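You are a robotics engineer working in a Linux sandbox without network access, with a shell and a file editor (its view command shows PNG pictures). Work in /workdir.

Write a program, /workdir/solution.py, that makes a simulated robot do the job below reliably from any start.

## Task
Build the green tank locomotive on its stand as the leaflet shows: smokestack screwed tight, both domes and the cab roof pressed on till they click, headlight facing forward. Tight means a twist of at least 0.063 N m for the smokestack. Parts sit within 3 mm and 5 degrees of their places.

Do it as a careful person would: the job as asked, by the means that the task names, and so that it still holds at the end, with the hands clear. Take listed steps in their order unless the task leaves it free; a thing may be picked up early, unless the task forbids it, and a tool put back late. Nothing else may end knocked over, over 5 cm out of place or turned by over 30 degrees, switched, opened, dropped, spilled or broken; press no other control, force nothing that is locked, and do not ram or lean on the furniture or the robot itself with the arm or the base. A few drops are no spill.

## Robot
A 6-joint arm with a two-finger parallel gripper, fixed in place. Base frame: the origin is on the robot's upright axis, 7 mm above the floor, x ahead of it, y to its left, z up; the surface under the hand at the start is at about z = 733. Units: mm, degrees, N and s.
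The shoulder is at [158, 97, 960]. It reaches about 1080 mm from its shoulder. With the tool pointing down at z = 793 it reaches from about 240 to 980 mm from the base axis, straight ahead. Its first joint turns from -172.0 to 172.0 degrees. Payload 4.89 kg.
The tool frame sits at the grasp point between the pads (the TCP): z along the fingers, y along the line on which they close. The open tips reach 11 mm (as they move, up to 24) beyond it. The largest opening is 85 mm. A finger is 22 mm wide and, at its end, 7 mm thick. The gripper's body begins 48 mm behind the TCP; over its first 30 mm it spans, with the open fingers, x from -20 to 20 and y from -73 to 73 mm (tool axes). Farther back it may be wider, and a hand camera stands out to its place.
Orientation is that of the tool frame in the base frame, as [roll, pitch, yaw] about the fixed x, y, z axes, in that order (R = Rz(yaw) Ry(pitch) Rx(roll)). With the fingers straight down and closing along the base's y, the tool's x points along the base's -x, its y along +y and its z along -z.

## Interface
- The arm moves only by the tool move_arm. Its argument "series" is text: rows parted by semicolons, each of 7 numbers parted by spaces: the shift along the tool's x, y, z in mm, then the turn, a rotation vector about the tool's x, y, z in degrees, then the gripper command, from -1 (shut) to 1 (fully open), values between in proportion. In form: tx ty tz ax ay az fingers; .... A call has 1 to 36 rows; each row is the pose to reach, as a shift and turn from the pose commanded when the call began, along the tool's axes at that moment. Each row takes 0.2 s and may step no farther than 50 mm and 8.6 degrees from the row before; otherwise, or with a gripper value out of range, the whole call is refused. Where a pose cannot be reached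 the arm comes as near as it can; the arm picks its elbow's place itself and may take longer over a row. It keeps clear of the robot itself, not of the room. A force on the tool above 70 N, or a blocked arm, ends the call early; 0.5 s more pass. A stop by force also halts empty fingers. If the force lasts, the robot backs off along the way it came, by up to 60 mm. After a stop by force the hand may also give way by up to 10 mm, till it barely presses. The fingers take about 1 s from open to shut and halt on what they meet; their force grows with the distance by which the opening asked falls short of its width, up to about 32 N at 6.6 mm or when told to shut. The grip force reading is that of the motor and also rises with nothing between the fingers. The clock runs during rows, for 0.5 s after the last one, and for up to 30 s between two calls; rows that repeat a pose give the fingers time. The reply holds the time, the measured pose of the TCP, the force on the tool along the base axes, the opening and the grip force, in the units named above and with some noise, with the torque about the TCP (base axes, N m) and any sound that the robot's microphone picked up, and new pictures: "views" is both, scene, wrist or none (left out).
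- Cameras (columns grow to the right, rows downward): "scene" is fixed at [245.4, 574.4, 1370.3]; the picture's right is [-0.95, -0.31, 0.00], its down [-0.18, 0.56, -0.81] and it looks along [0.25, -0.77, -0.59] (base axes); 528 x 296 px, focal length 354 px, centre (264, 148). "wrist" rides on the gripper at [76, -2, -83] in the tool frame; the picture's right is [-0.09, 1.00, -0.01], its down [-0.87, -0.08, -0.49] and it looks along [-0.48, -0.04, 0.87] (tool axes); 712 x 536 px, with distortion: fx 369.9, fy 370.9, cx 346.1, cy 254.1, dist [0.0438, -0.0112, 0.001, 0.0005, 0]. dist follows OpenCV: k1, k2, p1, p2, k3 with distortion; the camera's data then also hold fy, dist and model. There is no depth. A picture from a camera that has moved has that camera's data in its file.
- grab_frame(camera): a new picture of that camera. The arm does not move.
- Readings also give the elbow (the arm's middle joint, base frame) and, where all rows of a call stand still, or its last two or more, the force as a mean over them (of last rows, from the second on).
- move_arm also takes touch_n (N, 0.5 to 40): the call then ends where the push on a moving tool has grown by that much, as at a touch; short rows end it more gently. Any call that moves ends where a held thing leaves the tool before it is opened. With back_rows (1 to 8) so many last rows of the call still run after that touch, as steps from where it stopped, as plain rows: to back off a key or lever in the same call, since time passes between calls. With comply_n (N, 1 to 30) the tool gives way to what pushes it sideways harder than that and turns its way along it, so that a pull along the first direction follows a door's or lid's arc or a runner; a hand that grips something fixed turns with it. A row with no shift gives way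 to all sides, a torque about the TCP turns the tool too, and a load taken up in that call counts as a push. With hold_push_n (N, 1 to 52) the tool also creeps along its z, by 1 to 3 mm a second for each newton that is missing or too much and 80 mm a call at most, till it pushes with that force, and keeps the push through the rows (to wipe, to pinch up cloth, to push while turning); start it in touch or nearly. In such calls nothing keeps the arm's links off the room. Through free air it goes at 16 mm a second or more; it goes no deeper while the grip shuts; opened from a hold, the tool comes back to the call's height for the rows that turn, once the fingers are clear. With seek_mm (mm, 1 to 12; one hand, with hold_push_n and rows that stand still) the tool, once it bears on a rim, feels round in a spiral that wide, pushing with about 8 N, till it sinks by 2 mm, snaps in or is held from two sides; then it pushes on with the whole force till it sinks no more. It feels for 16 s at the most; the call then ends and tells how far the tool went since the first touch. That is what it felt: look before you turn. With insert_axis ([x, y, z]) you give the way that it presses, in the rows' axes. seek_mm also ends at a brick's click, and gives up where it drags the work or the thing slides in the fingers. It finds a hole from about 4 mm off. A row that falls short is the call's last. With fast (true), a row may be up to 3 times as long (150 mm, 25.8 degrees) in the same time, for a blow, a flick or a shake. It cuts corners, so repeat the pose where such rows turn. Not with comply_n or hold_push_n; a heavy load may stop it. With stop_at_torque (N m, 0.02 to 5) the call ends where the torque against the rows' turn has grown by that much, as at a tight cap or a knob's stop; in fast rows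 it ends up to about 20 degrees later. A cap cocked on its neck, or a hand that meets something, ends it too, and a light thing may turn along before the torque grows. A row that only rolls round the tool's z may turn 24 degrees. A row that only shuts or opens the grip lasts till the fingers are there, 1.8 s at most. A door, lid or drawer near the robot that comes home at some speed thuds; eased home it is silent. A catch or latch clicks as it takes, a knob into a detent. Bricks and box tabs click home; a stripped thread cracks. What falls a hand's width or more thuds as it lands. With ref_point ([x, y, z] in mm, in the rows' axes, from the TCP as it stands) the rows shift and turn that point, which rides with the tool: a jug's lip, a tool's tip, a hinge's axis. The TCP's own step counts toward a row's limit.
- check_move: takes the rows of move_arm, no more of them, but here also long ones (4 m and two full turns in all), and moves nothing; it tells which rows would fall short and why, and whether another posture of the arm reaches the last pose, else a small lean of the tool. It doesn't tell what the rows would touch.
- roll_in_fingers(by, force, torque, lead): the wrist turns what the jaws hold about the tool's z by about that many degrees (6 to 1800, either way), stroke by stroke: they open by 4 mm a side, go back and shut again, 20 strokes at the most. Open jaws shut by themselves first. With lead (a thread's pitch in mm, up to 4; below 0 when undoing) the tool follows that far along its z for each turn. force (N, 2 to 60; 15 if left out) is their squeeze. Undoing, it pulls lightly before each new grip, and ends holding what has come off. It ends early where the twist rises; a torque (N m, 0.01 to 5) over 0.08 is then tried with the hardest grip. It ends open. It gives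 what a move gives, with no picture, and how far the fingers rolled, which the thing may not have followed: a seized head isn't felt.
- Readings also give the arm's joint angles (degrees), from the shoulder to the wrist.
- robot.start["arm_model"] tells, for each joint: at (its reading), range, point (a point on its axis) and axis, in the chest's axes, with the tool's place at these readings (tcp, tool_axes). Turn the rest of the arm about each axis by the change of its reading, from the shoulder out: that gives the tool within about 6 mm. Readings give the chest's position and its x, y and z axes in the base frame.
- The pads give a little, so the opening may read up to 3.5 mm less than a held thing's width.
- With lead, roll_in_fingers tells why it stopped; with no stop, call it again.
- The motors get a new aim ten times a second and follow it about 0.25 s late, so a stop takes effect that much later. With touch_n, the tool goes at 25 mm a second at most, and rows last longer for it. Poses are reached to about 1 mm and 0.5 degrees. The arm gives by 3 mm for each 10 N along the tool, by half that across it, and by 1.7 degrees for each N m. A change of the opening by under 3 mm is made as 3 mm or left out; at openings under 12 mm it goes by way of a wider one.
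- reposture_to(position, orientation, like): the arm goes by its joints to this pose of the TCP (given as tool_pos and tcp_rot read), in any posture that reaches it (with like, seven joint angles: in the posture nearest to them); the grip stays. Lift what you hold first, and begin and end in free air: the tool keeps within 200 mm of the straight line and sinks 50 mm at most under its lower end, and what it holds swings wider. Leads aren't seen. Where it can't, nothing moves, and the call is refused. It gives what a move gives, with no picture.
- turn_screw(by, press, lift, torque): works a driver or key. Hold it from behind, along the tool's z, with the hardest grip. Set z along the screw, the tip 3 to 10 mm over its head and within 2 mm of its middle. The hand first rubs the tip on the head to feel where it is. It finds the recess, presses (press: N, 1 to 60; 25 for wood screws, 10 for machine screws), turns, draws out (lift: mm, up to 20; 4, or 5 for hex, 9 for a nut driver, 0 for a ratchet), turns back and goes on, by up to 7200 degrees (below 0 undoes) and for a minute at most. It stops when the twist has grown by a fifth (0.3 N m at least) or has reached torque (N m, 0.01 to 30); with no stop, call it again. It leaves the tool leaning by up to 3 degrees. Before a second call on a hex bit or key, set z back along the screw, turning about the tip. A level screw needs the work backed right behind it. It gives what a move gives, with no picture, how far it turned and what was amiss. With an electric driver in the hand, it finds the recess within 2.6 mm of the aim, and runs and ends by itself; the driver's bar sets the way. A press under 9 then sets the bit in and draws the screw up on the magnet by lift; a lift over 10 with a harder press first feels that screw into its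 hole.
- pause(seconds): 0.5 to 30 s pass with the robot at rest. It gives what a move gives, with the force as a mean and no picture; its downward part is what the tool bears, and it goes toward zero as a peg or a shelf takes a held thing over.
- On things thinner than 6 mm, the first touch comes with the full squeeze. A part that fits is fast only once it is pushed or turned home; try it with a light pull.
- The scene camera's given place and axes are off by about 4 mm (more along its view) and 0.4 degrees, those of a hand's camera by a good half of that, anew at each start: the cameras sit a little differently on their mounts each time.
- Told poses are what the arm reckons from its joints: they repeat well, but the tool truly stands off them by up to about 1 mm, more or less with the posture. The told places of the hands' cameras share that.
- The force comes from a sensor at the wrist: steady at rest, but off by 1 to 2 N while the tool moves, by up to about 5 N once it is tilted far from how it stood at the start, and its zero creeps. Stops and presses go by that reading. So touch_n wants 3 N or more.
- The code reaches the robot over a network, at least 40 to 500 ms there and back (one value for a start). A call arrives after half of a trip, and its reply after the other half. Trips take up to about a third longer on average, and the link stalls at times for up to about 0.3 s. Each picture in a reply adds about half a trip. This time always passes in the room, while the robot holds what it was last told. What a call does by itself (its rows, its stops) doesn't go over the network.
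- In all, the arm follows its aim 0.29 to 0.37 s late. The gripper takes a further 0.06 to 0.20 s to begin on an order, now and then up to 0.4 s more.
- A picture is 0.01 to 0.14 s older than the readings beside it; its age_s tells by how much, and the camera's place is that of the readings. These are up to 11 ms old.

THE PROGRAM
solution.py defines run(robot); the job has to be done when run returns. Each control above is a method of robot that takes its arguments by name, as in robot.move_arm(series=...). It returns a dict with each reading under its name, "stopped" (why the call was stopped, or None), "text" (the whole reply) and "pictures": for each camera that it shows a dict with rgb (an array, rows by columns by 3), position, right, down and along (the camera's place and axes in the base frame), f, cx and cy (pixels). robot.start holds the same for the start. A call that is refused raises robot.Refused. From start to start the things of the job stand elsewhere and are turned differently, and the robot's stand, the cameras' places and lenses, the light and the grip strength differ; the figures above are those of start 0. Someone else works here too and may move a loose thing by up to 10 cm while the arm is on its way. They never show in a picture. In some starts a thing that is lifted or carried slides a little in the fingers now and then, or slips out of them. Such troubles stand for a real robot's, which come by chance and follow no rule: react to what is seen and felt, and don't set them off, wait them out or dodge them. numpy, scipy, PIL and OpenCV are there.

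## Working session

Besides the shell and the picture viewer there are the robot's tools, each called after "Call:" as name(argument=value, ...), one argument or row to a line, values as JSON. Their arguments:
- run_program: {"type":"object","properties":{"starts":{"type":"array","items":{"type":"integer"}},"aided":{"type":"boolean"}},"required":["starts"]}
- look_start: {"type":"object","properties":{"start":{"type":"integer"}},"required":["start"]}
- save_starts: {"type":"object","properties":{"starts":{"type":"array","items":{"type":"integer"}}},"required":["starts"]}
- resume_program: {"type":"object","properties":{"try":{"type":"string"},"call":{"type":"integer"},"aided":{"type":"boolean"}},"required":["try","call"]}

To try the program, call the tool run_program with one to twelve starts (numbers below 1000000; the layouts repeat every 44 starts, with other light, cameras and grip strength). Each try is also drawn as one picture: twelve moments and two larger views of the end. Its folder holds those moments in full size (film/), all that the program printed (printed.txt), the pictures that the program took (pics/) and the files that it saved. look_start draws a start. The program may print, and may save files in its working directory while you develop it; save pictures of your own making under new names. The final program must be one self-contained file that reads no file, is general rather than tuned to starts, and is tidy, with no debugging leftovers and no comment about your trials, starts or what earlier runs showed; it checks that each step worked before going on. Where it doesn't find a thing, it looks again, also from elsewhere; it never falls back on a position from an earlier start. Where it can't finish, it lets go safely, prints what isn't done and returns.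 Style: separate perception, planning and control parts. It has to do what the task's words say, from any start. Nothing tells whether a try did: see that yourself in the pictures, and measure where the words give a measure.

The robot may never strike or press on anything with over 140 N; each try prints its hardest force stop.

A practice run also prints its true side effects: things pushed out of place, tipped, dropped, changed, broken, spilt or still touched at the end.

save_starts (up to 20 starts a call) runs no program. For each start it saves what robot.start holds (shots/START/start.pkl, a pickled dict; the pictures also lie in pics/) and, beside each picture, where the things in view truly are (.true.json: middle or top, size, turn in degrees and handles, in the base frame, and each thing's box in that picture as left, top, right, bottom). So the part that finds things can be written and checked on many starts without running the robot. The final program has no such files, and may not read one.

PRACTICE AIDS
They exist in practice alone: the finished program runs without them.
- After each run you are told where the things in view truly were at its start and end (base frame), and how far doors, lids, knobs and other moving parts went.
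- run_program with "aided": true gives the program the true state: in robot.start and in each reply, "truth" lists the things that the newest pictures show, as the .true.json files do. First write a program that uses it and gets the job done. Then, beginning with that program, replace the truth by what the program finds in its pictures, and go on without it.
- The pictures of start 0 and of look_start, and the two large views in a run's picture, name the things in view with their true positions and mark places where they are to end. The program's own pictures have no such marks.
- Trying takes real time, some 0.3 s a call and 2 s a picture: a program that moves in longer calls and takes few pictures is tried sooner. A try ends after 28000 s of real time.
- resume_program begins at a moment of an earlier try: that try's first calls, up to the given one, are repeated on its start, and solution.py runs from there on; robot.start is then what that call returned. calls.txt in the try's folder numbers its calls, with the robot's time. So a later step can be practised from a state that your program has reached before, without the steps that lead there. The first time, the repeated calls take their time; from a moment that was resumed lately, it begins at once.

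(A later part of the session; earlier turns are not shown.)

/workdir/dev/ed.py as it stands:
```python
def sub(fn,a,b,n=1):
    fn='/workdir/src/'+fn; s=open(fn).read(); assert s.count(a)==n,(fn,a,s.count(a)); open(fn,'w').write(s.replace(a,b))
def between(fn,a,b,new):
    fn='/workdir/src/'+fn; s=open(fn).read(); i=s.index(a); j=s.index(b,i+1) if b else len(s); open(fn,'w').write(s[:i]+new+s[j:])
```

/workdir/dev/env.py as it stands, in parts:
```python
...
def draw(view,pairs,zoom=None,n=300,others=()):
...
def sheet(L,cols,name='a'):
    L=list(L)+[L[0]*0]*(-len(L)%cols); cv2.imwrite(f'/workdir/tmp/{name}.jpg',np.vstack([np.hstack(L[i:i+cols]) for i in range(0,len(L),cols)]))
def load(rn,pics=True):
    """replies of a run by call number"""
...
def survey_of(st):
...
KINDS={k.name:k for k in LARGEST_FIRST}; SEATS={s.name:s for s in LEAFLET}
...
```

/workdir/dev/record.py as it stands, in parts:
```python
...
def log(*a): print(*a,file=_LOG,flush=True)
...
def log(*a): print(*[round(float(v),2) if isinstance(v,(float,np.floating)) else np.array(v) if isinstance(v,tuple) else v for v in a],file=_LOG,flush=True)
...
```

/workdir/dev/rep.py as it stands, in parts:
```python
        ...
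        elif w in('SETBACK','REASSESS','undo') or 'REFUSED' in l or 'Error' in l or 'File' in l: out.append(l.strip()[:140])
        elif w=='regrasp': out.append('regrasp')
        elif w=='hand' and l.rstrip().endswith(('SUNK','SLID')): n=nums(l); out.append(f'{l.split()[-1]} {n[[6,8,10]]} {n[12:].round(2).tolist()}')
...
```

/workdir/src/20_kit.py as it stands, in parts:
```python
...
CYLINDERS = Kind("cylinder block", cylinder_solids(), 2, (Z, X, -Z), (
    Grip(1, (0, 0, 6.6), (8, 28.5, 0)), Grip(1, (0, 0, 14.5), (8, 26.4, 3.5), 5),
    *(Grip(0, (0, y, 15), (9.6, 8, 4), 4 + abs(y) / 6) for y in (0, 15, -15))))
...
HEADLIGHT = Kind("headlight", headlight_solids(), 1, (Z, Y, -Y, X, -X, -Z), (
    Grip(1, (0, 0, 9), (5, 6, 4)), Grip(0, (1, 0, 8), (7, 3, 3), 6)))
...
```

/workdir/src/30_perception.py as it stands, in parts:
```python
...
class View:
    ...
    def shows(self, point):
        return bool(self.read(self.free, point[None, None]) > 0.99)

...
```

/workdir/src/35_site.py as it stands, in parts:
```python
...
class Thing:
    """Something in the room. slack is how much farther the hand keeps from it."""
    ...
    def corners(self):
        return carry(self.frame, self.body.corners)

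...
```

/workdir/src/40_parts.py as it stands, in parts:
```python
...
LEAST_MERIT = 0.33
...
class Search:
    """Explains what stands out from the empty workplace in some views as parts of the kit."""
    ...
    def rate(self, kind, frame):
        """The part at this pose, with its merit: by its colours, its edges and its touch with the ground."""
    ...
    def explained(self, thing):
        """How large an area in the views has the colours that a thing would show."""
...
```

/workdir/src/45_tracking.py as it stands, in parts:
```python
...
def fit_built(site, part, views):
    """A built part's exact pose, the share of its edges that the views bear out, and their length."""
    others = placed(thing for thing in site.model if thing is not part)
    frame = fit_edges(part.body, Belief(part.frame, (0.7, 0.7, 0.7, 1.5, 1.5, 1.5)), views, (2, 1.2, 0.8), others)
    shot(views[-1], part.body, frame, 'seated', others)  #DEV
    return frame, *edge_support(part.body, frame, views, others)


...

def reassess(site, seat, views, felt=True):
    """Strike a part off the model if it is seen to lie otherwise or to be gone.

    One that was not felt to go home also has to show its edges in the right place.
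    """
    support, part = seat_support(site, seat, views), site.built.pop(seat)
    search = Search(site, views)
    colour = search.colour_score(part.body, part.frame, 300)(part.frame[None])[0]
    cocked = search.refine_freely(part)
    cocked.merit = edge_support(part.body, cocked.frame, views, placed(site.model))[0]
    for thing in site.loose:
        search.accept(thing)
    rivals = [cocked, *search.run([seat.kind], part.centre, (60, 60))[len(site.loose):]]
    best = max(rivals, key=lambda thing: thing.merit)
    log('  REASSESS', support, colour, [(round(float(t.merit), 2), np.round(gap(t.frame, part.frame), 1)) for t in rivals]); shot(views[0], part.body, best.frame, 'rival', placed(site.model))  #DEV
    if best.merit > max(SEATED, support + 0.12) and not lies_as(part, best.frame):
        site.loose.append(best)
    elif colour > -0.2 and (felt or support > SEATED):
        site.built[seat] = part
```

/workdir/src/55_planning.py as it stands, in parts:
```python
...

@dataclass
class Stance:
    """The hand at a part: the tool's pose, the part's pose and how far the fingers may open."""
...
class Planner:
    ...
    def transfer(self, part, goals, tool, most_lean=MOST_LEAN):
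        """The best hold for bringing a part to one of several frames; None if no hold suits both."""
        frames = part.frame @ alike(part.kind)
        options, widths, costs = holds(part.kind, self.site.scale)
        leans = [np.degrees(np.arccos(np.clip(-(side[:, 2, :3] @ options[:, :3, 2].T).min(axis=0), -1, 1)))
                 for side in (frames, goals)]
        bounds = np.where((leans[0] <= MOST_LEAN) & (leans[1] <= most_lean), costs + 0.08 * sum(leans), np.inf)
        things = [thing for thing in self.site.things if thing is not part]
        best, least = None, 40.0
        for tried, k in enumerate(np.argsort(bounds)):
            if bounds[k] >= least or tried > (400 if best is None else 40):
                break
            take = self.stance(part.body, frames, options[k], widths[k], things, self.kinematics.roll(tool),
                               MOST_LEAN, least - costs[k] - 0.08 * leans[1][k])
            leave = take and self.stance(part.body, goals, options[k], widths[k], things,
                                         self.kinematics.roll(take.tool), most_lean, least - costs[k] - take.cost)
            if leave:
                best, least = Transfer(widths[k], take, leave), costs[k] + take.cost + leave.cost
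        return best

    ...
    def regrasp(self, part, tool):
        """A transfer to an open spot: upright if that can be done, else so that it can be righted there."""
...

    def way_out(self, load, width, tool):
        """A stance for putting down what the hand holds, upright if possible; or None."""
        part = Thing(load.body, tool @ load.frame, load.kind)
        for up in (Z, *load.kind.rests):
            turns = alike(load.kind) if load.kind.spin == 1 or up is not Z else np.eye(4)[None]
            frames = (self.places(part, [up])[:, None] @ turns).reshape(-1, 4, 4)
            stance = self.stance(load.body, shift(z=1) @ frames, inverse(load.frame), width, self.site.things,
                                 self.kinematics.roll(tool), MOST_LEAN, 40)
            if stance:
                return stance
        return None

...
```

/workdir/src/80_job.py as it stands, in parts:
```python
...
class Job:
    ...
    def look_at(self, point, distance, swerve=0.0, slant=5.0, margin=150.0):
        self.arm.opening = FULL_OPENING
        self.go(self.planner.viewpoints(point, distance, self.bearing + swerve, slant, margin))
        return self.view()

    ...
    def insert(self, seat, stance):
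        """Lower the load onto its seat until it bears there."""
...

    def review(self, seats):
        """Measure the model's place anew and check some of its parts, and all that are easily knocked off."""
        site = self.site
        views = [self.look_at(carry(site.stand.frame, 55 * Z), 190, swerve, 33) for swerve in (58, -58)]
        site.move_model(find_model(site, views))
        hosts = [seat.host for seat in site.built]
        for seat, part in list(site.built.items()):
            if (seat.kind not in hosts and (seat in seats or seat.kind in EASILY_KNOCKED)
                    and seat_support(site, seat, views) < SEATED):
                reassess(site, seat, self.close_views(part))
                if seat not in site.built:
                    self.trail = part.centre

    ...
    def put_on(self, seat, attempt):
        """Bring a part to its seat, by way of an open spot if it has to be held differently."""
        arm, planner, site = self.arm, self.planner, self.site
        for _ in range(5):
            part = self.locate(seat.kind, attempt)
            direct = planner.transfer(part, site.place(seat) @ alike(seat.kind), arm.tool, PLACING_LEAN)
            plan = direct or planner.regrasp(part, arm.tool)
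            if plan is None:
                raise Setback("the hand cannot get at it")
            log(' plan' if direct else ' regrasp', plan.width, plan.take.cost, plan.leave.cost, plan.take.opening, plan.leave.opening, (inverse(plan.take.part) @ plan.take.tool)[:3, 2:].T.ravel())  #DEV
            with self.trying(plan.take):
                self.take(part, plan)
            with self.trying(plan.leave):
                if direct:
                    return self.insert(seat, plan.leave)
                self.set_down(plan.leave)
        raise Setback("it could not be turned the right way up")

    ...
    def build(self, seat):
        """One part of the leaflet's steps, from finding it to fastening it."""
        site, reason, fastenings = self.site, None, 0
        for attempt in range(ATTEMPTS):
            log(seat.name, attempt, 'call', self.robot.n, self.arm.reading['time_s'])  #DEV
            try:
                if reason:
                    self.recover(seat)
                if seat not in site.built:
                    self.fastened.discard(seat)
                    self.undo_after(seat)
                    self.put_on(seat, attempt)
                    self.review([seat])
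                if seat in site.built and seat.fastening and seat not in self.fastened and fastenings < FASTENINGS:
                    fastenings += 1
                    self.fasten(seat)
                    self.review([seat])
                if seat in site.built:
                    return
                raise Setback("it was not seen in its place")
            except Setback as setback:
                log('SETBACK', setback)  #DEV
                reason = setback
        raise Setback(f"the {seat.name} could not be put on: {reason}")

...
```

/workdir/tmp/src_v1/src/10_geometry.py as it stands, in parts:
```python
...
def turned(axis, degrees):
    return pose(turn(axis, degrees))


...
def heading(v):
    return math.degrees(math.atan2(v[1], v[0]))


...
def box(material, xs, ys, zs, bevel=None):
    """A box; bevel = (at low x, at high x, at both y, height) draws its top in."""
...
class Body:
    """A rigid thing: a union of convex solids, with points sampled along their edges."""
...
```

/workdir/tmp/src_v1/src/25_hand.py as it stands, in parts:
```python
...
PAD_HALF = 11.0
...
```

```bash
cd /workdir && python dev/t9.py 12 2>&1 | cut -c1-250; cat > tmp/q.py <<'E'
import sys; sys.path.insert(0,'dev')
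from env import *
site,V,W,T=survey_of(12)
L=[Thing(site.bodies[KINDS[n]],f,KINDS[n],1.5,m) for n,f,m in pickle.load(open('/workdir/tmp/loose12.pkl','rb'))]
t=[t for t in L if t.kind is CYLINDERS][0]
vs=sorted([v for v in V+W if v.shows(t.centre)],key=lambda v:np.linalg.norm(v.camera[:3,3]-t.centre))[:3]
sheet([draw(v,[(t.body,t.frame)],(Body([box(0,70,70,10)]),t.frame),n=330) for v in vs],3)
E
python tmp/q.py
```

```text
12 cylinder block False [ 0.88 54.23  0.78  0.3  70.23 70.23] [  1.    -0.     0.   -14.25  -0.     6.28] [-1. -0.  0.]
12 cylinder block False [ 4.38 54.23  0.17  0.14 70.23 70.23] [  1.     0.     0.   -14.25   0.     6.28] [-1. -0.  0.]
12 cylinder block False [ 4.36 54.23  0.17  0.14 70.23 70.23] [  1.     0.     0.   -14.25   0.     6.28] [-1. -0.  0.]
12 cylinder block False [ 4.29 54.23  0.17  0.14 70.23 70.23] [  1.     0.     0.   -14.25   0.     6.28] [-1. -0.  0.]
12 smokestack False [ 0.96 15.22  3.59  6.21 31.22 31.22] [-0.87 -0.   -0.5  20.49 -0.   22.91] [0. 0. 1.]
12 headlight True [ 0.25 11.42  0.48  3.04 27.42 27.42] [ 0.   -0.   -1.    4.    0.   27.26] [ 0. -0.  1.]
```

View /workdir/tmp/a.jpg

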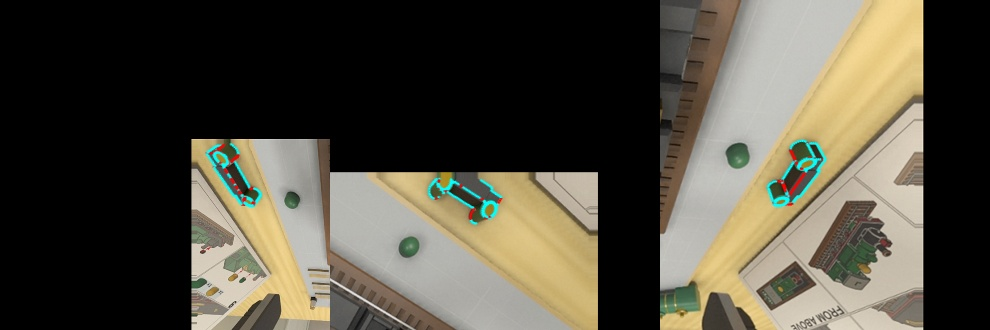

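```bash
cd /workdir && sed -n 1,110p src/10_geometry.py | grep -n -A6 "^def carry\|^def gap" ; cat > tmp/e.py <<'E'
import sys; sys.path.insert(0,'dev')
from ed import *
sub('55_planning.py','''        leans = [np.degrees(np.arccos(np.clip(-(side[:, 2, :3] @ options[:, :3, 2].T).min(axis=0), -1, 1)))
                 for side in (frames, goals)]
''','''        leans = [least_leans(part.body, side, options, widths) for side in (frames, goals)]
''')
sub('55_planning.py','''@dataclass
class Stance:''','''def least_leans(body, frames, options, widths):
    """For each hold, the hand's least lean over those frames that keep the fingertips above the body's underside."""
    ups, along = frames[:, 2, :3], options[:, :3, 2]
    tips = options[:, :3, 3] + along * np.vectorize(tip_reach)(widths)[:, None]
    clear = ups @ tips.T - PAD_HALF * abs(ups @ options[:, :3, 0].T) > (ups @ body.corners.T).min(axis=1, keepdims=True)
    return np.degrees(np.arccos(np.clip(np.where(clear, -ups @ along.T, -1).max(axis=0), -1, 1)))


@dataclass
class Stance:''')
E
python tmp/e.py; python dev/t9.py 12 2 6 1 16 0 19 22 4 5 2>&1 | cut -c1-250
```

```text
49:def carry(frame, points):
50-    """Points of a frame (or of each of several), in the coordinates that the frame is given in."""
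51-    origin = frame[:3, 3] if frame.ndim == 2 else frame[:, None, :3, 3]
52-    return np.asarray(points) @ frame[..., :3, :3].swapaxes(-1, -2) + origin
53-
54-
55-def angle_between(a, b):
--
67:def gap(a, b):
68-    """Distance and angle between two poses."""
69-    cosine = (np.trace(a[:3, :3].T @ b[:3, :3]) - 1) / 2
70-    return (float(np.linalg.norm(a[:3, 3] - b[:3, 3])),
71-            float(np.degrees(np.arccos(np.clip(cosine, -1, 1)))))
72-
73-
12 cylinder block False [ 0.78 54.23  0.78  0.3  70.23 70.23] [  1.    -0.     0.   -14.25  -0.     6.28] [-1. -0.  0.]
12 cylinder block False [ 0.69 50.23  4.63  3.21 66.23 66.23] [  0.59  -0.    -0.81 -14.67   0.    27.18] [0. 0. 1.]
12 smokestack False [ 0.95 15.22  3.59  6.21 31.22 31.22] [-0.87 -0.   -0.5  20.49 -0.   22.91] [0. 0. 1.]
12 headlight True [ 0.29 11.42  0.48  3.04 27.42 27.42] [ 0.   -0.   -1.    4.    0.   27.26] [ 0. -0.  1.]
2 smokestack False [ 1.3  15.98  4.1   5.44 31.98 31.98] [-0.87  0.   -0.5  22.1  -0.   24.62] [0. 0. 1.]
6 smokestack False [ 1.59 14.93  6.09  2.88 30.93 30.93] [  0.5   -0.    -0.87 -15.83   0.    28.81] [0. 0. 1.]
6 headlight True [ 0.71 11.2   5.17  2.26 27.2  27.2 ] [ 0.26 -0.   -0.97  0.76 -0.   32.61] [-0. -0.  1.]
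1 smokestack False [ 3.59 22.95  3.53  0.51 30.95 38.95] [  1.    -0.    -0.   -18.25   0.    11.47] [-1. -0.  0.]
1 smokestack False [ 1.63 15.83  5.39  2.66 31.83 31.83] [  0.5   -0.    -0.87 -15.69   0.    29.49] [0. 0. 1.]
16 smokestack False [ 0.66 15.04  3.61  6.63 31.04 31.04] [-0.87 -0.   -0.5  20.52  0.   22.74] [0. 0. 1.]
0 smokestack False [ 3.61 15.62  1.6   0.09 31.62 31.62] [-1.   -0.   -0.   20.96 -0.   16.11] [1. 0. 0.]
0 smokestack False [ 1.33 15.62  4.65  5.09 31.62 31.62] [-0.81 -0.   -0.59 19.18  0.   25.1 ] [0. 0. 1.]
19 left side tank False [ 0.93 52.03  1.43  0.75 68.03 68.03] [  0.     1.    -0.     0.   -17.65  16.72] [ 0. -1.  0.]
19 left side tank False [ 1.31 52.03  5.96  2.84 68.03 68.03] [ 0.   -0.5  -0.87  0.   16.83 25.87] [0. 0. 1.]
19 smokestack False [ 1.23 21.55  1.35  0.61 37.55 37.55] [  1.    -0.    -0.   -18.56   0.    10.78] [-1. -0.  0.]
19 smokestack False [ 2.07 14.86  5.87  2.99 30.86 30.86] [  0.5   -0.    -0.87 -15.84  -0.    28.76] [0. 0. 1.]
22 left side tank NONE 1.6 [229.13 218.68   4.69] [ 0.02 -0.44 -0.9 ] [('fixed', 2)] 596.6929627293451
22 coal bunker False [14.12 17.91  1.77  0.05 33.91 33.91] [-0.   -0.   -1.   -0.   11.31 30.33] [0. 0. 1.]
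22 smokestack False [ 1.34 15.08  4.03  5.05 31.08 31.08] [-0.87 -0.   -0.5  18.51  0.   26.24] [0. 0. 1.]
4 smokestack False [ 2.49 14.87  0.45  0.08 30.87 30.87] [  1.     0.     0.   -20.97  -0.    15.33] [-1. -0.  0.]
4 smokestack False [ 1.84 14.87  5.66  2.95 30.87 30.87] [  0.5    0.    -0.87 -15.84   0.    28.76] [0. 0. 1.]
5 smokestack False [ 2.13 14.82  5.53  2.93 30.82 30.82] [  0.5    0.    -0.87 -15.84  -0.    28.72] [0. 0. 1.]
5 sand dome True [ 6.17 14.82  4.07  0.45 30.82 30.82] [-0.    0.   -1.   10.    0.   27.68] [ 0. -0.  1.]
```

```bash
cd /workdir && cat > tmp/e.py <<'E'
import sys; sys.path.insert(0,'dev')
from ed import *
sub('45_tracking.py','''def reassess(site, seat, views, felt=True):''','''def check_heading(site, seat, views):
    """Strike a part off the model if its colours show it to sit a quarter or half turn round on its square peg."""
    part = site.built.pop(seat)
    search, frame = Search(site, views), fit_built(site, part, views)[0]
    rivals = [search.rate(seat.kind, frame @ turned(Z, angle)) for angle in (0, 90, 180, 270)]
    best = max(rivals, key=search.explained)
    log('  heading', [(round(float(t.merit), 2), round(search.explained(t))) for t in rivals])  #DEV
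    if best.merit > max(LEAST_MERIT, rivals[0].merit) and search.explained(best) > 1.1 * search.explained(rivals[0]):
        site.loose.append(best)
    else:
        site.built[seat] = part


def reassess(site, seat, views, felt=True):''')
sub('80_job.py','''                    self.put_on(seat, attempt)
                    self.review([seat])
''','''                    self.put_on(seat, attempt)
                    self.review([seat])
                if seat in site.built and seat.kind is HEADLIGHT:
                    check_heading(site, seat, self.front_views(site.built[seat]))
''')
sub('80_job.py','''    def review(self, seats):''','''    def front_views(self, part):
        backward = heading(-part.frame[:3, 0]) - self.bearing
        return [self.look_at(part.centre, 150, backward + swerve, 48, part.body.radius) for swerve in (-35, 10)]

    def review(self, seats):''')
sub('80_job.py','''            plan = direct or planner.regrasp(part, arm.tool)
            if plan is None:
''','''            plan = direct or planner.regrasp(part, arm.tool)
            if plan is None:
                part, plan = planner.clear_round(part, arm.tool)
            if plan is None:
''')
sub('55_planning.py','''    def way_out(self''','''    def clear_round(self, part, tool):
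        """A loose neighbour that may keep the hand from a part, and a transfer that takes it away; or None for both."""
        def distance(thing):
            return np.linalg.norm(thing.centre - part.centre) - thing.body.radius - part.body.radius

        for thing in sorted(self.site.loose, key=distance):
            if thing is not part and distance(thing) < 45 and (plan := self.regrasp(thing, tool)):
                return thing, plan
        return None, None

    def way_out(self''')
sub('80_job.py','by way of an open spot if it has to be held differently."""','by way of an open spot if it has to be held differently."""')
E
python tmp/e.py; sed -i "s/elif w=='regrasp'/elif w=='heading': out.append(l.strip())\n        elif w=='regrasp'/" dev/rep.py; python dev/build.py dev/record.py
```

```text
2466 lines
```

Call:
run_program(
  starts=[8,12,22,10,2,5],
)

```text
start 8: the program ran to its end; ended at 1236 s after 456 calls; force stops 0; side effects: none; picture: runs/025_start8/film.png
truly, at the start (base frame, mm): red driving wheelset middle [559.0, -496.0, 763.0], turned 114.0 degrees; red driving wheelset middle [513.0, -124.0, 767.0], turned -140.0 degrees; red driving wheelset middle [695.0, -221.0, 772.0], turned -32.0 degrees; can motor middle [412.0, -511.0, 775.0], turned -88.0 degrees; cylinder block middle [452.0, -163.0, 763.0], turned 167.0 degrees; running board middle [328.0, -361.0, 769.0], turned -128.0 degrees; side tank middle [475.0, -226.0, 771.0], turned 127.0 degrees; side tank middle [771.0, -305.0, 771.0], turned -9.0 degrees; green boiler middle [273.0, -585.0, 780.0], turned -70.0 degrees; green cab middle [212.0, -490.0, 780.0], turned 155.0 degrees; coal bunker middle [131.0, -419.0, 771.0], turned -32.0 degrees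; red headlight middle [64.0, -403.0, 756.0], turned -25.0 degrees; cab roof middle [131.0, -620.0, 765.0], turned 60.0 degrees; smokestack middle [260.0, -276.0, 757.0], turned 102.0 degrees; green sand dome middle [422.0, -241.0, 765.0], turned -145.0 degrees; brass steam dome middle [229.0, -335.0, 767.0], turned -10.0 degrees
truly, at the end (base frame, mm): red driving wheelset middle [458.0, -405.0, 788.0], turned 29.0 degrees; red driving wheelset middle [428.0, -421.0, 788.0], turned -150.0 degrees; red driving wheelset middle [398.0, -438.0, 788.0], turned 29.0 degrees; cylinder block middle [483.0, -391.0, 793.0], turned -151.0 degrees; running board middle [425.0, -423.0, 802.0], turned -151.0 degrees; side tank middle [412.0, -404.0, 820.0], turned -153.0 degrees; side tank middle [434.0, -443.0, 820.0], turned 30.0 degrees; green boiler middle [445.0, -411.0, 829.0], turned -152.0 degrees; green cab middle [378.0, -449.0, 829.0], turned -151.0 degrees; coal bunker middle [353.0, -462.0, 819.0], turned -151.0 degrees; red headlight middle [493.0, -387.0, 849.0], turned -153.0 degrees; cab roof middle [378.0, -449.0, 853.0], turned 29.0 degrees; smokestack middle [477.0, -395.0, 854.0], turned -27.0 degrees; green sand dome middle [447.0, -410.0, 850.0], turned -157.0 degrees; brass steam dome middle [417.0, -426.0, 852.0], turned -2.0 degrees; locomotive frame stand middle [424.0, -423.0, 786.0], turned -151.0 degrees
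The locomotive is built.

start 12: the program ran to its end; ended at 1518 s after 513 calls; force stops 0; side effects: none; picture: runs/025_start12/film.png
truly, at the start (base frame, mm): red driving wheelset middle [564.0, -236.0, 753.0], turned -168.0 degrees; red driving wheelset middle [833.0, -308.0, 757.0], turned -156.0 degrees; red driving wheelset middle [700.0, -403.0, 757.0], turned 131.0 degrees; can motor middle [820.0, -409.0, 761.0], turned -140.0 degrees; cylinder block middle [577.0, -627.0, 744.0], turned -53.0 degrees; running board middle [312.0, -411.0, 753.0], turned 22.0 degrees; side tank middle [738.0, -306.0, 757.0], turned -54.0 degrees; side tank middle [722.0, -179.0, 757.0], turned 4.0 degrees; green boiler middle [311.0, -737.0, 766.0], turned -27.0 degrees; green cab middle [183.0, -711.0, 763.0], turned 79.0 degrees; coal bunker middle [380.0, -507.0, 756.0], turned -14.0 degrees; cab roof middle [334.0, -625.0, 751.0], turned 56.0 degrees; smokestack middle [454.0, -360.0, 751.0], turned -79.0 degrees; green sand dome middle [561.0, -573.0, 751.0], turned -2.0 degrees; brass steam dome middle [418.0, -609.0, 753.0], turned -20.0 degrees; tank locomotive kit board middle [500.0, -470.0, 742.0], turned -145.0 degrees
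truly, at the end (base frame, mm): cylinder block middle [583.0, -471.0, 779.0], turned -147.0 degrees; running board middle [526.0, -508.0, 789.0], turned -147.0 degrees; side tank middle [512.0, -490.0, 806.0], turned 32.0 degrees; side tank middle [534.0, -530.0, 810.0], turned 34.0 degrees; green boiler middle [547.0, -494.0, 815.0], turned -148.0 degrees; green cab middle [481.0, -538.0, 815.0], turned 34.0 degrees; coal bunker middle [457.0, -554.0, 806.0], turned 34.0 degrees; red headlight middle [254.0, -581.0, 751.0], turned 94.0 degrees; cab roof middle [334.0, -625.0, 751.0], turned 56.0 degrees; smokestack middle [578.0, -475.0, 841.0], turned 148.0 degrees; green sand dome middle [545.0, -358.0, 751.0], turned -1.0 degrees; brass steam dome middle [418.0, -609.0, 753.0], turned -20.0 degrees; locomotive frame stand middle [526.0, -508.0, 772.0], turned -147.0 degrees; tank locomotive kit board middle [500.0, -470.0, 742.0], turned -145.0 degrees; tank locomotive leaflet middle [659.0, -736.0, 868.0], turned -146.0 degrees
Not done: the right side tank could not be put on: the hand cannot get at it; still to be put on: right side tank, sand dome, steam dome, cab roof, headlight.

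start 22: the program ran to its end; ended at 1382 s after 452 calls; force stops 0; side effects: none; picture: runs/025_start22/film.png
truly, at the start (base frame, mm): red driving wheelset middle [750.0, -369.0, 764.0], turned -167.0 degrees; red driving wheelset middle [604.0, -297.0, 764.0], turned -72.0 degrees; red driving wheelset middle [703.0, -297.0, 764.0], turned 92.0 degrees; can motor middle [614.0, -564.0, 767.0], turned -155.0 degrees; cylinder block middle [767.0, -244.0, 760.0], turned -115.0 degrees; running board middle [459.0, -456.0, 761.0], turned 22.0 degrees; side tank middle [600.0, -247.0, 747.0], turned -143.0 degrees; side tank middle [644.0, -419.0, 763.0], turned 72.0 degrees; green boiler middle [351.0, -708.0, 772.0], turned -135.0 degrees; green cab middle [265.0, -772.0, 772.0], turned 27.0 degrees; coal bunker middle [587.0, -602.0, 763.0], turned -120.0 degrees; cab roof middle [196.0, -559.0, 758.0], turned 125.0 degrees; smokestack middle [423.0, -396.0, 758.0], turned -104.0 degrees
truly, at the end (base frame, mm): cylinder block middle [594.0, -503.0, 785.0], turned -146.0 degrees; running board middle [538.0, -541.0, 795.0], turned -146.0 degrees; side tank middle [525.0, -523.0, 812.0], turned 32.0 degrees; side tank middle [549.0, -560.0, 812.0], turned 34.0 degrees; green boiler middle [558.0, -528.0, 821.0], turned -147.0 degrees; green cab middle [493.0, -571.0, 821.0], turned 34.0 degrees; coal bunker middle [470.0, -587.0, 812.0], turned 34.0 degrees; red headlight middle [603.0, -498.0, 842.0], turned -146.0 degrees; cab roof middle [493.0, -571.0, 845.0], turned -146.0 degrees; smokestack middle [588.0, -508.0, 847.0], turned 48.0 degrees; green sand dome middle [560.0, -526.0, 843.0], turned 169.0 degrees; brass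 steam dome middle [532.0, -545.0, 844.0], turned -64.0 degrees; locomotive frame stand middle [538.0, -541.0, 778.0], turned -146.0 degrees; tank locomotive kit board middle [512.0, -502.0, 749.0], turned -146.0 degrees; tank locomotive leaflet middle [730.0, -740.0, 875.0], turned -141.0 degrees
The locomotive is built.

start 10: the program ran to its end; ended at 1267 s after 448 calls; force stops 0; side effects: none; picture: runs/025_start10/film.png
truly, at the start (base frame, mm): red driving wheelset middle [455.0, -242.0, 761.0], turned -10.0 degrees; red driving wheelset middle [304.0, -322.0, 757.0], turned -141.0 degrees; red driving wheelset middle [604.0, -172.0, 761.0], turned -77.0 degrees; can motor middle [315.0, -635.0, 764.0], turned 113.0 degrees; cylinder block middle [234.0, -607.0, 757.0], turned -147.0 degrees; running board middle [356.0, -428.0, 758.0], turned -128.0 degrees; side tank middle [516.0, -269.0, 760.0], turned -170.0 degrees; side tank middle [652.0, -308.0, 760.0], turned -118.0 degrees; green boiler middle [65.0, -614.0, 770.0], turned -94.0 degrees; green cab middle [163.0, -737.0, 770.0], turned -128.0 degrees; coal bunker middle [470.0, -573.0, 760.0], turned -48.0 degrees; cab roof middle [137.0, -548.0, 754.0], turned 42.0 degrees; smokestack middle [352.0, -318.0, 755.0], turned 17.0 degrees; brass steam dome middle [252.0, -514.0, 756.0], turned -44.0 degrees; tank locomotive kit board middle [388.0, -468.0, 745.0], turned -137.0 degrees; locomotive frame stand middle [422.0, -504.0, 776.0], turned -137.0 degrees
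truly, at the end (base frame, mm): cylinder block middle [476.0, -455.0, 784.0], turned -137.0 degrees; running board middle [423.0, -502.0, 793.0], turned -137.0 degrees; side tank middle [406.0, -487.0, 812.0], turned -139.0 degrees; side tank middle [437.0, -521.0, 812.0], turned -136.0 degrees; green boiler middle [442.0, -485.0, 821.0], turned -138.0 degrees; green cab middle [382.0, -541.0, 821.0], turned -137.0 degrees; coal bunker middle [359.0, -561.0, 811.0], turned -138.0 degrees; red headlight middle [484.0, -447.0, 843.0], turned -138.0 degrees; cab roof middle [382.0, -541.0, 847.0], turned 42.0 degrees; smokestack middle [470.0, -460.0, 848.0], turned 144.0 degrees; green sand dome middle [444.0, -483.0, 844.0], turned -99.0 degrees; brass steam dome middle [417.0, -507.0, 846.0], turned -40.0 degrees; locomotive frame stand middle [423.0, -502.0, 776.0], turned -137.0 degrees; tank locomotive kit board middle [388.0, -468.0, 745.0], turned -137.0 degrees; tank locomotive leaflet middle [611.0, -694.0, 871.0], turned -135.0 degrees
The locomotive is built.

start 2: the program ran to its end; ended at 1363 s after 467 calls; force stops 0; side effects: none; picture: runs/025_start2/film.png
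truly, at the start (base frame, mm): red driving wheelset middle [507.0, -285.0, 772.0], turned -121.0 degrees; red driving wheelset middle [778.0, -72.0, 772.0], turned 146.0 degrees; red driving wheelset middle [730.0, -138.0, 772.0], turned -10.0 degrees; can motor middle [691.0, -77.0, 776.0], turned -88.0 degrees; cylinder block middle [626.0, -170.0, 768.0], turned 156.0 degrees; running board middle [552.0, -350.0, 769.0], turned 39.0 degrees; side tank middle [582.0, -237.0, 772.0], turned 6.0 degrees; side tank middle [731.0, -418.0, 772.0], turned 21.0 degrees; green boiler middle [618.0, -548.0, 781.0], turned 48.0 degrees; green cab middle [486.0, -660.0, 781.0], turned -35.0 degrees; coal bunker middle [449.0, -325.0, 771.0], turned 155.0 degrees; cab roof middle [391.0, -568.0, 766.0], turned 142.0 degrees; smokestack middle [544.0, -208.0, 766.0], turned 123.0 degrees; brass steam dome middle [447.0, -509.0, 768.0], turned -178.0 degrees
truly, at the end (base frame, mm): cylinder block middle [673.0, -362.0, 795.0], turned 51.0 degrees; running board middle [629.0, -418.0, 805.0], turned -128.0 degrees; side tank middle [609.0, -405.0, 824.0], turned 50.0 degrees; side tank middle [646.0, -434.0, 824.0], turned 53.0 degrees; green boiler middle [645.0, -398.0, 833.0], turned -129.0 degrees; green cab middle [594.0, -463.0, 833.0], turned 52.0 degrees; coal bunker middle [575.0, -486.0, 823.0], turned -128.0 degrees; red headlight middle [681.0, -353.0, 855.0], turned -129.0 degrees; cab roof middle [594.0, -463.0, 859.0], turned -128.0 degrees; smokestack middle [669.0, -368.0, 860.0], turned -150.0 degrees; green sand dome middle [646.0, -396.0, 856.0], turned 87.0 degrees; brass steam dome middle [624.0, -424.0, 858.0], turned -175.0 degrees; locomotive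 frame stand middle [629.0, -418.0, 788.0], turned -128.0 degrees; tank locomotive kit board middle [590.0, -381.0, 756.0], turned -133.0 degrees; tank locomotive leaflet middle [871.0, -528.0, 882.0], turned -141.0 degrees
The locomotive is built.

start 5: the program ran to its end; ended at 1319 s after 419 calls; force stops 0; side effects: none; picture: runs/025_start5/film.png
truly, at the start (base frame, mm): red driving wheelset middle [373.0, -88.0, 748.0], turned 145.0 degrees; red driving wheelset middle [509.0, 52.0, 757.0], turned -39.0 degrees; red driving wheelset middle [556.0, -111.0, 757.0], turned -118.0 degrees; can motor middle [477.0, 0.0, 760.0], turned -82.0 degrees; cylinder block middle [646.0, 6.0, 753.0], turned 61.0 degrees; running board middle [412.0, -206.0, 754.0], turned -97.0 degrees; side tank middle [639.0, -199.0, 756.0], turned 26.0 degrees; side tank middle [591.0, -48.0, 756.0], turned -13.0 degrees; green boiler middle [361.0, -458.0, 765.0], turned -94.0 degrees; green cab middle [179.0, -412.0, 757.0], turned 153.0 degrees; coal bunker middle [250.0, -584.0, 747.0], turned 54.0 degrees; red headlight middle [437.0, -574.0, 750.0], turned 126.0 degrees; cab roof middle [235.0, -470.0, 751.0], turned -51.0 degrees; smokestack middle [295.0, -276.0, 751.0], turned 132.0 degrees; green sand dome middle [608.0, -311.0, 742.0], turned 177.0 degrees; brass steam dome middle [367.0, -596.0, 752.0], turned 70.0 degrees
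truly, at the end (base frame, mm): cylinder block middle [542.0, -209.0, 778.0], turned 60.0 degrees; running board middle [509.0, -267.0, 787.0], turned -120.0 degrees; side tank middle [527.0, -279.0, 804.0], turned 61.0 degrees; side tank middle [489.0, -257.0, 804.0], turned -122.0 degrees; green boiler middle [521.0, -246.0, 813.0], turned -121.0 degrees; green cab middle [482.0, -312.0, 813.0], turned -120.0 degrees; coal bunker middle [468.0, -336.0, 804.0], turned -120.0 degrees; red headlight middle [548.0, -201.0, 833.0], turned -121.0 degrees; cab roof middle [482.0, -312.0, 837.0], turned 59.0 degrees; smokestack middle [539.0, -215.0, 838.0], turned -144.0 degrees; green sand dome middle [522.0, -244.0, 834.0], turned -120.0 degrees; brass steam dome middle [505.0, -273.0, 836.0], turned 68.0 degrees; locomotive frame stand middle [509.0, -267.0, 771.0], turned -120.0 degrees; tank locomotive kit board middle [469.0, -243.0, 742.0], turned -120.0 degrees; tank locomotive leaflet middle [699.0, -404.0, 868.0], turned -121.0 degrees
The locomotive is built.
```

```bash
cd /workdir; python dev/rep.py 025 | cut -c1-420
```

```text
== 025_start10 calibrated 0.99 [-1.56  4.17 -0.07] 0.57 END 448 1306.66
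  front wheelset 0@68 : low [-0.5 -0.1 16.6] [ 0.3 -0.5 18.1] [0.6 0.4 2.4] [-0.5 -0.6 2.3] [-0.3 0.4 2.4] [ 1.2 -1.  2.4] [-0.5 -0.  2.3] [0.9 0.8 2.4] | model [-0.5  0.3 -0. ] 0.46
  boiler 0@204 : low [ 0.1 -0.2 14. ] [-0.2 0.6 14.1] [-0.5 -0.5 0.4]
  smokestack 0@271 : regrasp | rolled 480.0 | tw 22.4 | rolled T391.0 | tw T14.5 | model [-0.2 -0.8 -0.6] 0.59
  sand dome 0@326 : SUNK [0.  0.8 0. ] [0.51, 0.61, 0.61] | seated sand dome 0.62 0.65 0.47 239.1 | seated sand dome 0.43 0.69 0.44 348.81 | REASSESS 0.44 0.02 [(0.48, array([1. , 6.8]))]
  headlight 0@416 : heading [(0.33, 122), (0.1, 41), (0.21, 59), (0.0, 34)]
== 025_start12 calibrated 0.95 [-3.41 -2.45  3.58] 0.65 END 513 1539.35
  cylinder block 0@88 : located 0.4 [ -27.21 -131.23    0.96] [ 1.    0.   -0.04] | regrasp | regrasp | SETBACK it does not sit in the fingers as planned
  cylinder block 1@113 : regrasp | SLID [ 1.4  4.  -1.1] [0.24, 0.24, 0.66]
  cab 0@262 : located 0.41 [-417.     30.78   20.15] [ 0.14 -0.14  0.98]
  smokestack 0@302 : regrasp | rolled 480.0 | tw 22.2 | rolled 480.0 | tw 22.1 | rolled T104.0 | tw T9.91 | model [ 0.1  0.1 -0.2] 0.44 | seated right side tank 0.5 2.21 0.38 834.02 | seated right side tank 1.8 1.42 0.45 1465.68 | REASSESS 0.45 0.33 [(0.78, array([4.4, 8.3])), (0.57, array([4.4, 8.3]))]
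  right side tank 0@369 : regrasp | SETBACK the hand cannot get at it
  right side tank 1@393 : SETBACK the hand cannot get at it
  right side tank 2@406 : SETBACK the hand cannot get at it
  right side tank 3@419 : SETBACK the hand cannot get at it
  right side tank 4@432 : SETBACK the hand cannot get at it
  right side tank 5@445 : SETBACK the hand cannot get at it
  right side tank 6@458 : SETBACK the hand cannot get at it
  right side tank 7@471 : SETBACK the hand cannot get at it
  right side tank 8@484 : SETBACK the hand cannot get at it
  right side tank 9@497 : SETBACK the hand cannot get at it
== 025_start2 calibrated 1.0 [-1.06  3.24  0.3 ] 0.57 END 467 1550.81
  front wheelset 0@68 : low [ 0.6 -0.4 13.2] [ 0.3 -0.1 14.4] [ 0.3 -0.1 13.9] [ 0.3 0.4 13.2] [0.3 0.3 0.1]
  cylinder block 0@97 : low [-0.4 0.3 4.3] [-0.1 -0.8 8.1] [-0.2 0.2 7.9] [ 0.5 -0.1 8.9] [-0.4 0.6 0.3]
  cab 0@228 : low [-0.1 -0.4 35.9] [ 0.4 0.7 36. ] [-1.4 -0.1 1.1]
  smokestack 0@273 : regrasp | rolled 480.0 | tw 22.5 | rolled T32.0 | tw 22.1 | rolled T62.0 | tw 22.1 | rolled T279.0 | tw T10.7 | model [0.3 0.1 0.2] 0.32
  sand dome 0@338 : seated sand dome 0.6 0.59 0.45 212.92 | seated sand dome 0.81 0.14 0.43 308.71 | REASSESS 0.43 0.01 [(0.45, array([ 2. , 11.6]))]
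  headlight 0@435 : heading [(0.43, 223), (0.23, 120), (0.32, 138), (0.12, 84)]
== 025_start22 calibrated 0.94 [ 0.75  1.9  -1.58] 0.63 END 452 1288.38
  left side tank 0@149 : regrasp
  coal bunker 0@246 : regrasp
  smokestack 0@283 : regrasp | rolled 480.0 | tw 22.4 | rolled T9.0 | tw T4.92
  headlight 0@421 : heading [(0.45, 186), (0.22, 94), (0.36, 114), (0.14, 68)]
== 025_start5 calibrated 0.93 [-1.74  0.1   1.08] 0.66 END 419 1325.55
  front wheelset 0@68 : low [0.6 0.4 1.6] [ 0.4 -0.2 1.5]
  right side tank 0@170 : low [-0.4 -0.5 2.4] [ 0.9 -0.4 -1.4]
  cab 0@213 : located 0.35 [-316.26  228.47   13.05] [-0.01  0.    1.  ]
  coal bunker 0@233 : SUNK [ 0.2 -0.7  1.7] [0.44, 0.58, 0.59]
  smokestack 0@254 : regrasp | rolled 480.0 | tw 22.2 | rolled T393.0 | tw T0.64
  sand dome 0@309 : SUNK [-0.  1. -0.] [0.49, 0.64, 0.65]
  headlight 0@387 : heading [(0.44, 160), (0.09, 47), (0.29, 72), (0.0, 29)]
== 025_start8 calibrated 0.94 [-1.8  -1.3   0.83] 0.64 END 456 1267.95
  rear wheelset 0@28 : SETBACK it no longer lies where it was
  middle wheelset 0@63 : located 0.35 [248.44 223.88   8.77] [-0.03 -0.25  0.97]
  smokestack 0@264 : regrasp | regrasp | rolled 480.0 | tw 22.5 | rolled 480.0 | tw 22.3 | rolled T131.0 | tw T2.31 | model [-0.3  0.2 -0.9] 0.42
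  headlight 0@424 : heading [(0.41, 176), (0.2, 85), (0.31, 102), (0.08, 54)]
```

```bash
cd /workdir && sed -n '/^right side tank 0/,$p' runs/025_start12/log.txt | grep -v "left side\|former" | cut -c1-170 | head -90
```

```text
right side tank 0 call 221 582.7
 located 0.68 [365.1  168.71  13.95] [0.   0.02 1.  ]
 plan 53.39 0.33 0.39 69.39 69.39 [ 0.   -0.   -1.   -0.    0.   27.52]
  grip 53.39 53.3 93.7 [-0.8  0.  -0.7] [ 0.   -0.33  0.03]
  hand [-0.23  0.25 -0.07  0.08  0.12  0.28] [-0.23  0.25 -0.07  0.11  0.12  0.3 ] [0.88 0.87 0.87] 
  hand [-0.11 -0.07 -0.01  0.08 -0.05 -0.01] [-0.17 -0.08  0.05  0.12 -0.04  0.02] [0.83 0.83 0.83] 
  host [ 0.1  -0.11  0.04  0.08  0.03 -0.01] [   0.81 2701.31]
  lowered [-0.31 -0.31 -0.39] [0.  0.2 0.3] 
  model [-0.22  0.15 -0.  ] 0.7 7755.2
  seated right side tank 0.63 0.99 0.75 1484.83
boiler 0 call 241 631.8
 located 0.69 [-321.92  -68.65   22.65] [0. 0. 1.]
 plan 32.03 0.6 1.17 48.03 48.03 [-0.   -0.   -1.   14.3   0.   39.13]
  grip 32.03 31.3 91.9 [-0.6 -0.2 -0.7] [ 0.74 -0.09 -0.22]
  hand [ 0.35  0.22 -0.49 -0.48  0.01 -0.1 ] [ 0.42  0.23 -0.56 -0.53  0.04 -0.11] [0.68 0.68 0.68] 
  hand [ 0.1  -0.01  0.15 -0.1   0.29  0.  ] [ 0.13 -0.01  0.16 -0.13  0.35  0.01] [0.65 0.65 0.65] 
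  host [ 0.4   0.05 -0.03 -0.01  0.01 -0.01] [  0.94 605.47]
  lowered [ 0.34 -0.36  0.32] [-0.4 -0.5 -0.3] 
  model [ 0.43  0.11 -0.13] 0.66 9060.16
  seated right side tank 1.07 0.63 0.73 899.37
  seated boiler 0.59 0.52 0.74 2879.1
cab 0 call 262 693.6
 located 0.41 [-417.     30.78   20.15] [ 0.14 -0.14  0.98]
 plan 53.39 1.06 0.45 69.39 69.39 [ 0.    0.   -1.    0.    0.   42.77]
  grip 53.39 53.3 92.3 [ 0.2  0.1 -0.1] [ 0.34 -0.51  0.17]
  hand [-0.25  0.09 -0.39  0.16  0.63  0.24] [-0.22  0.09 -0.45  0.18  0.64  0.24] [0.71 0.71 0.71] 
  hand [-0.02  0.29 -0.03  0.08  0.1  -0.04] [-0.02  0.31 -0.04  0.06  0.1  -0.06] [0.66 0.66 0.66] 
  host [ 0.17 -0.25  0.01  0.02  0.02  0.13] [  0.91 271.68]
  lowered [-0.05 -0.08  0.07] [-0.4 -0.2 -0.1] 
  model [-0.13 -0.07 -0.08] 0.66 11776.03
  seated right side tank 0.8 1.54 0.73 834.03
  seated cab 0.57 0.21 0.64 3523.72
coal bunker 0 call 282 749.1
 located 0.83 [-125.25   89.23   12.3 ] [ 0.01 -0.    1.  ]
 plan 49.58 0.71 0.76 65.58 65.58 [ 0.    0.   -1.   -4.    0.   29.18]
  grip 49.58 49.6 93.7 [ 0.   0.  -0.3] [ 0.13 -0.05  0.24]
  hand [-0.37  0.11  0.52 -0.04  1.59 -0.17] [-0.62  0.13  0.8  -0.04  1.79 -0.19] [0.68 0.69 0.69] 
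  hand [-0.29 -0.04 -0.06 -0.02  0.18  0.03] [-0.61 -0.09  0.28 -0.02  0.34  0.03] [0.7  0.7  0.71] 
  host [ 0.01 -0.12 -0.04 -0.02 -0.02  0.11] [  0.67 773.46]
  lowered [-0.04 -0.24 -0.37] [-0.1  0.2 -0.1] 
  model [0.14 0.19 0.06] 0.66 11578.06
  seated right side tank 0.83 1.52 0.72 834.68
  seated coal bunker 0.86 1.06 0.71 329.23
smokestack 0 call 302 803.5
 located 0.73 [ 28.31 170.53   7.8 ] [1.   0.01 0.03]
 regrasp 15.25 3.43 6.27 31.25 31.25 [-0.87 -0.   -0.5  20.49 -0.   22.94]
  grip 15.25 15.2 97.3 [-0.2  0.1 -1.9] [-0.15  0.26 -0.08]
  hand [ 0.14 -0.12 -0.05  0.02  1.49  0.11] [ 0.23 -0.12 -0.13  0.03  1.68  0.13] [0.81 0.81 0.81] 
  hand [ 0.01  0.15 -0.01  0.01  0.13  0.01] [ 0.09  0.18 -0.08 -0.04  0.3  -0.06] [0.87 0.87 0.88] 
  set down 0.3
 located 0.82 [-134.44  119.89   12.19] [ 0. -0.  1.]
 plan 15.25 0.08 0.28 31.25 31.25 [-0.    0.   -1.    0.    0.   31.45]
  grip 15.25 15.2 97.9 [-0.5  0.4 -0.7] [-0.18  0.21 -0.12]
  hand [-0.13  0.13  0.11  0.48  0.21  0.03] [-0.22  0.11  0.22  0.61  0.26  0.03] [0.82 0.82 0.82] 
  hand [-0.11 -0.08 -0.08 -0.06  0.06  0.01] [-0.16 -0.11 -0.05 -0.05  0.01  0.01] [0.76 0.76 0.76] 
  host [ 0.02 -0.22  0.07  0.1  -0.1   0.16] [  0.64 576.08]
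  lowered [-0.41 -0.12  0.02] [-1.2  0.1 -0.4] 
  model [-0.03 -0.1   0.05] 0.63 12022.27
  seated right side tank 0.97 1.39 0.72 826.99
  seated coal bunker 0.92 1.1 0.72 330.26
  seated smokestack 0.64 0.14 0.77 641.71
  rolled None 480.0 [-0.13 -0.48 -0.92] 
  twisted 15.2 [ 0.75 22.2 ] None [0.1, 0.02, 0.0] [-2.1  2.3 11.6]
  rolled None 480.0 [-0.13 -0.38 -4.42] 
  twisted 15.2 [ 0.77 22.1 ] None [-0.03, -0.08, 0.01] [-0.7  3.2 12. ]
  rolled the twist at the wrist rose to the torque asked for 104.0 [-0.13 -0.08 -4.32] 
  twisted 15.2 [0.46 9.91] stopped in row 21: the torque grew by the amount asked; the commanded pose is now the measured one [-0.02, -0.09, 0.02] [-0.4 -0.2  0.7]
  model [ 0.05  0.13 -0.24] 0.44 11803.94
  model [-0.47  0.88 -1.08] 0.59 11707.66
  model [-29.2  -17.29  -0.99] 0.34 10996.87
  model [-23.33 -14.15  -0.98] 0.34 11356.34
  model [-12.04  -6.69  -1.01] 0.39 11612.27
  model [-0.47  0.88 -1.08] 0.59 11703.97
  model [14.02 10.48 -1.06] 0.37 12010.48
  model [23.48 16.73 -1.05] 0.36 11794.31
  model [25.   18.42 -0.57] 0.33 11752.83
  seated right side tank 0.5 2.21 0.38 834.02
  seated right side tank 1.8 1.42 0.45 1465.68
  REASSESS 0.45 0.33 [(0.78, array([4.4, 8.3])), (0.57, array([4.4, 8.3]))]
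  seated coal bunker 0.71 1.67 0.8 323.73
  seated smokestack 0.95 0.28 0.79 636.83
right side tank 0 call 369 1075.6
  hunted [('cab roof', 0.8), ('steam dome', 0.91), ('sand dome', 0.94), ('headlight', 0.67), ('side tank', 0.66)]
 located 0.63 [ -6.91 -22.47  70.28] [0.15 0.01 0.99]
 regrasp 15.25 2.89 0.7 31.25 31.25 [ 0.    0.   -1.    0.    0.   26.28]
  grip 15.25 15.2 61.6 [-0.8  0.   0. ] [-0.34 -0.32  0.55]
  hand [-0.07 -0.    0.04  0.   -0.02 -0.01] [-0.11 -0.    0.09  0.01 -0.04 -0.01] [0.82 0.82 0.82] 
  hand [ 0.05  0.05  0.04 -0.    0.    0.  ] [0.06 0.09 0.06 0.01 0.01 0.  ] [0.96 0.96 0.96] 
  set down -0.11
 located 0.61 [ -6.62 -22.49  69.85] [0.15 0.01 0.99]
```

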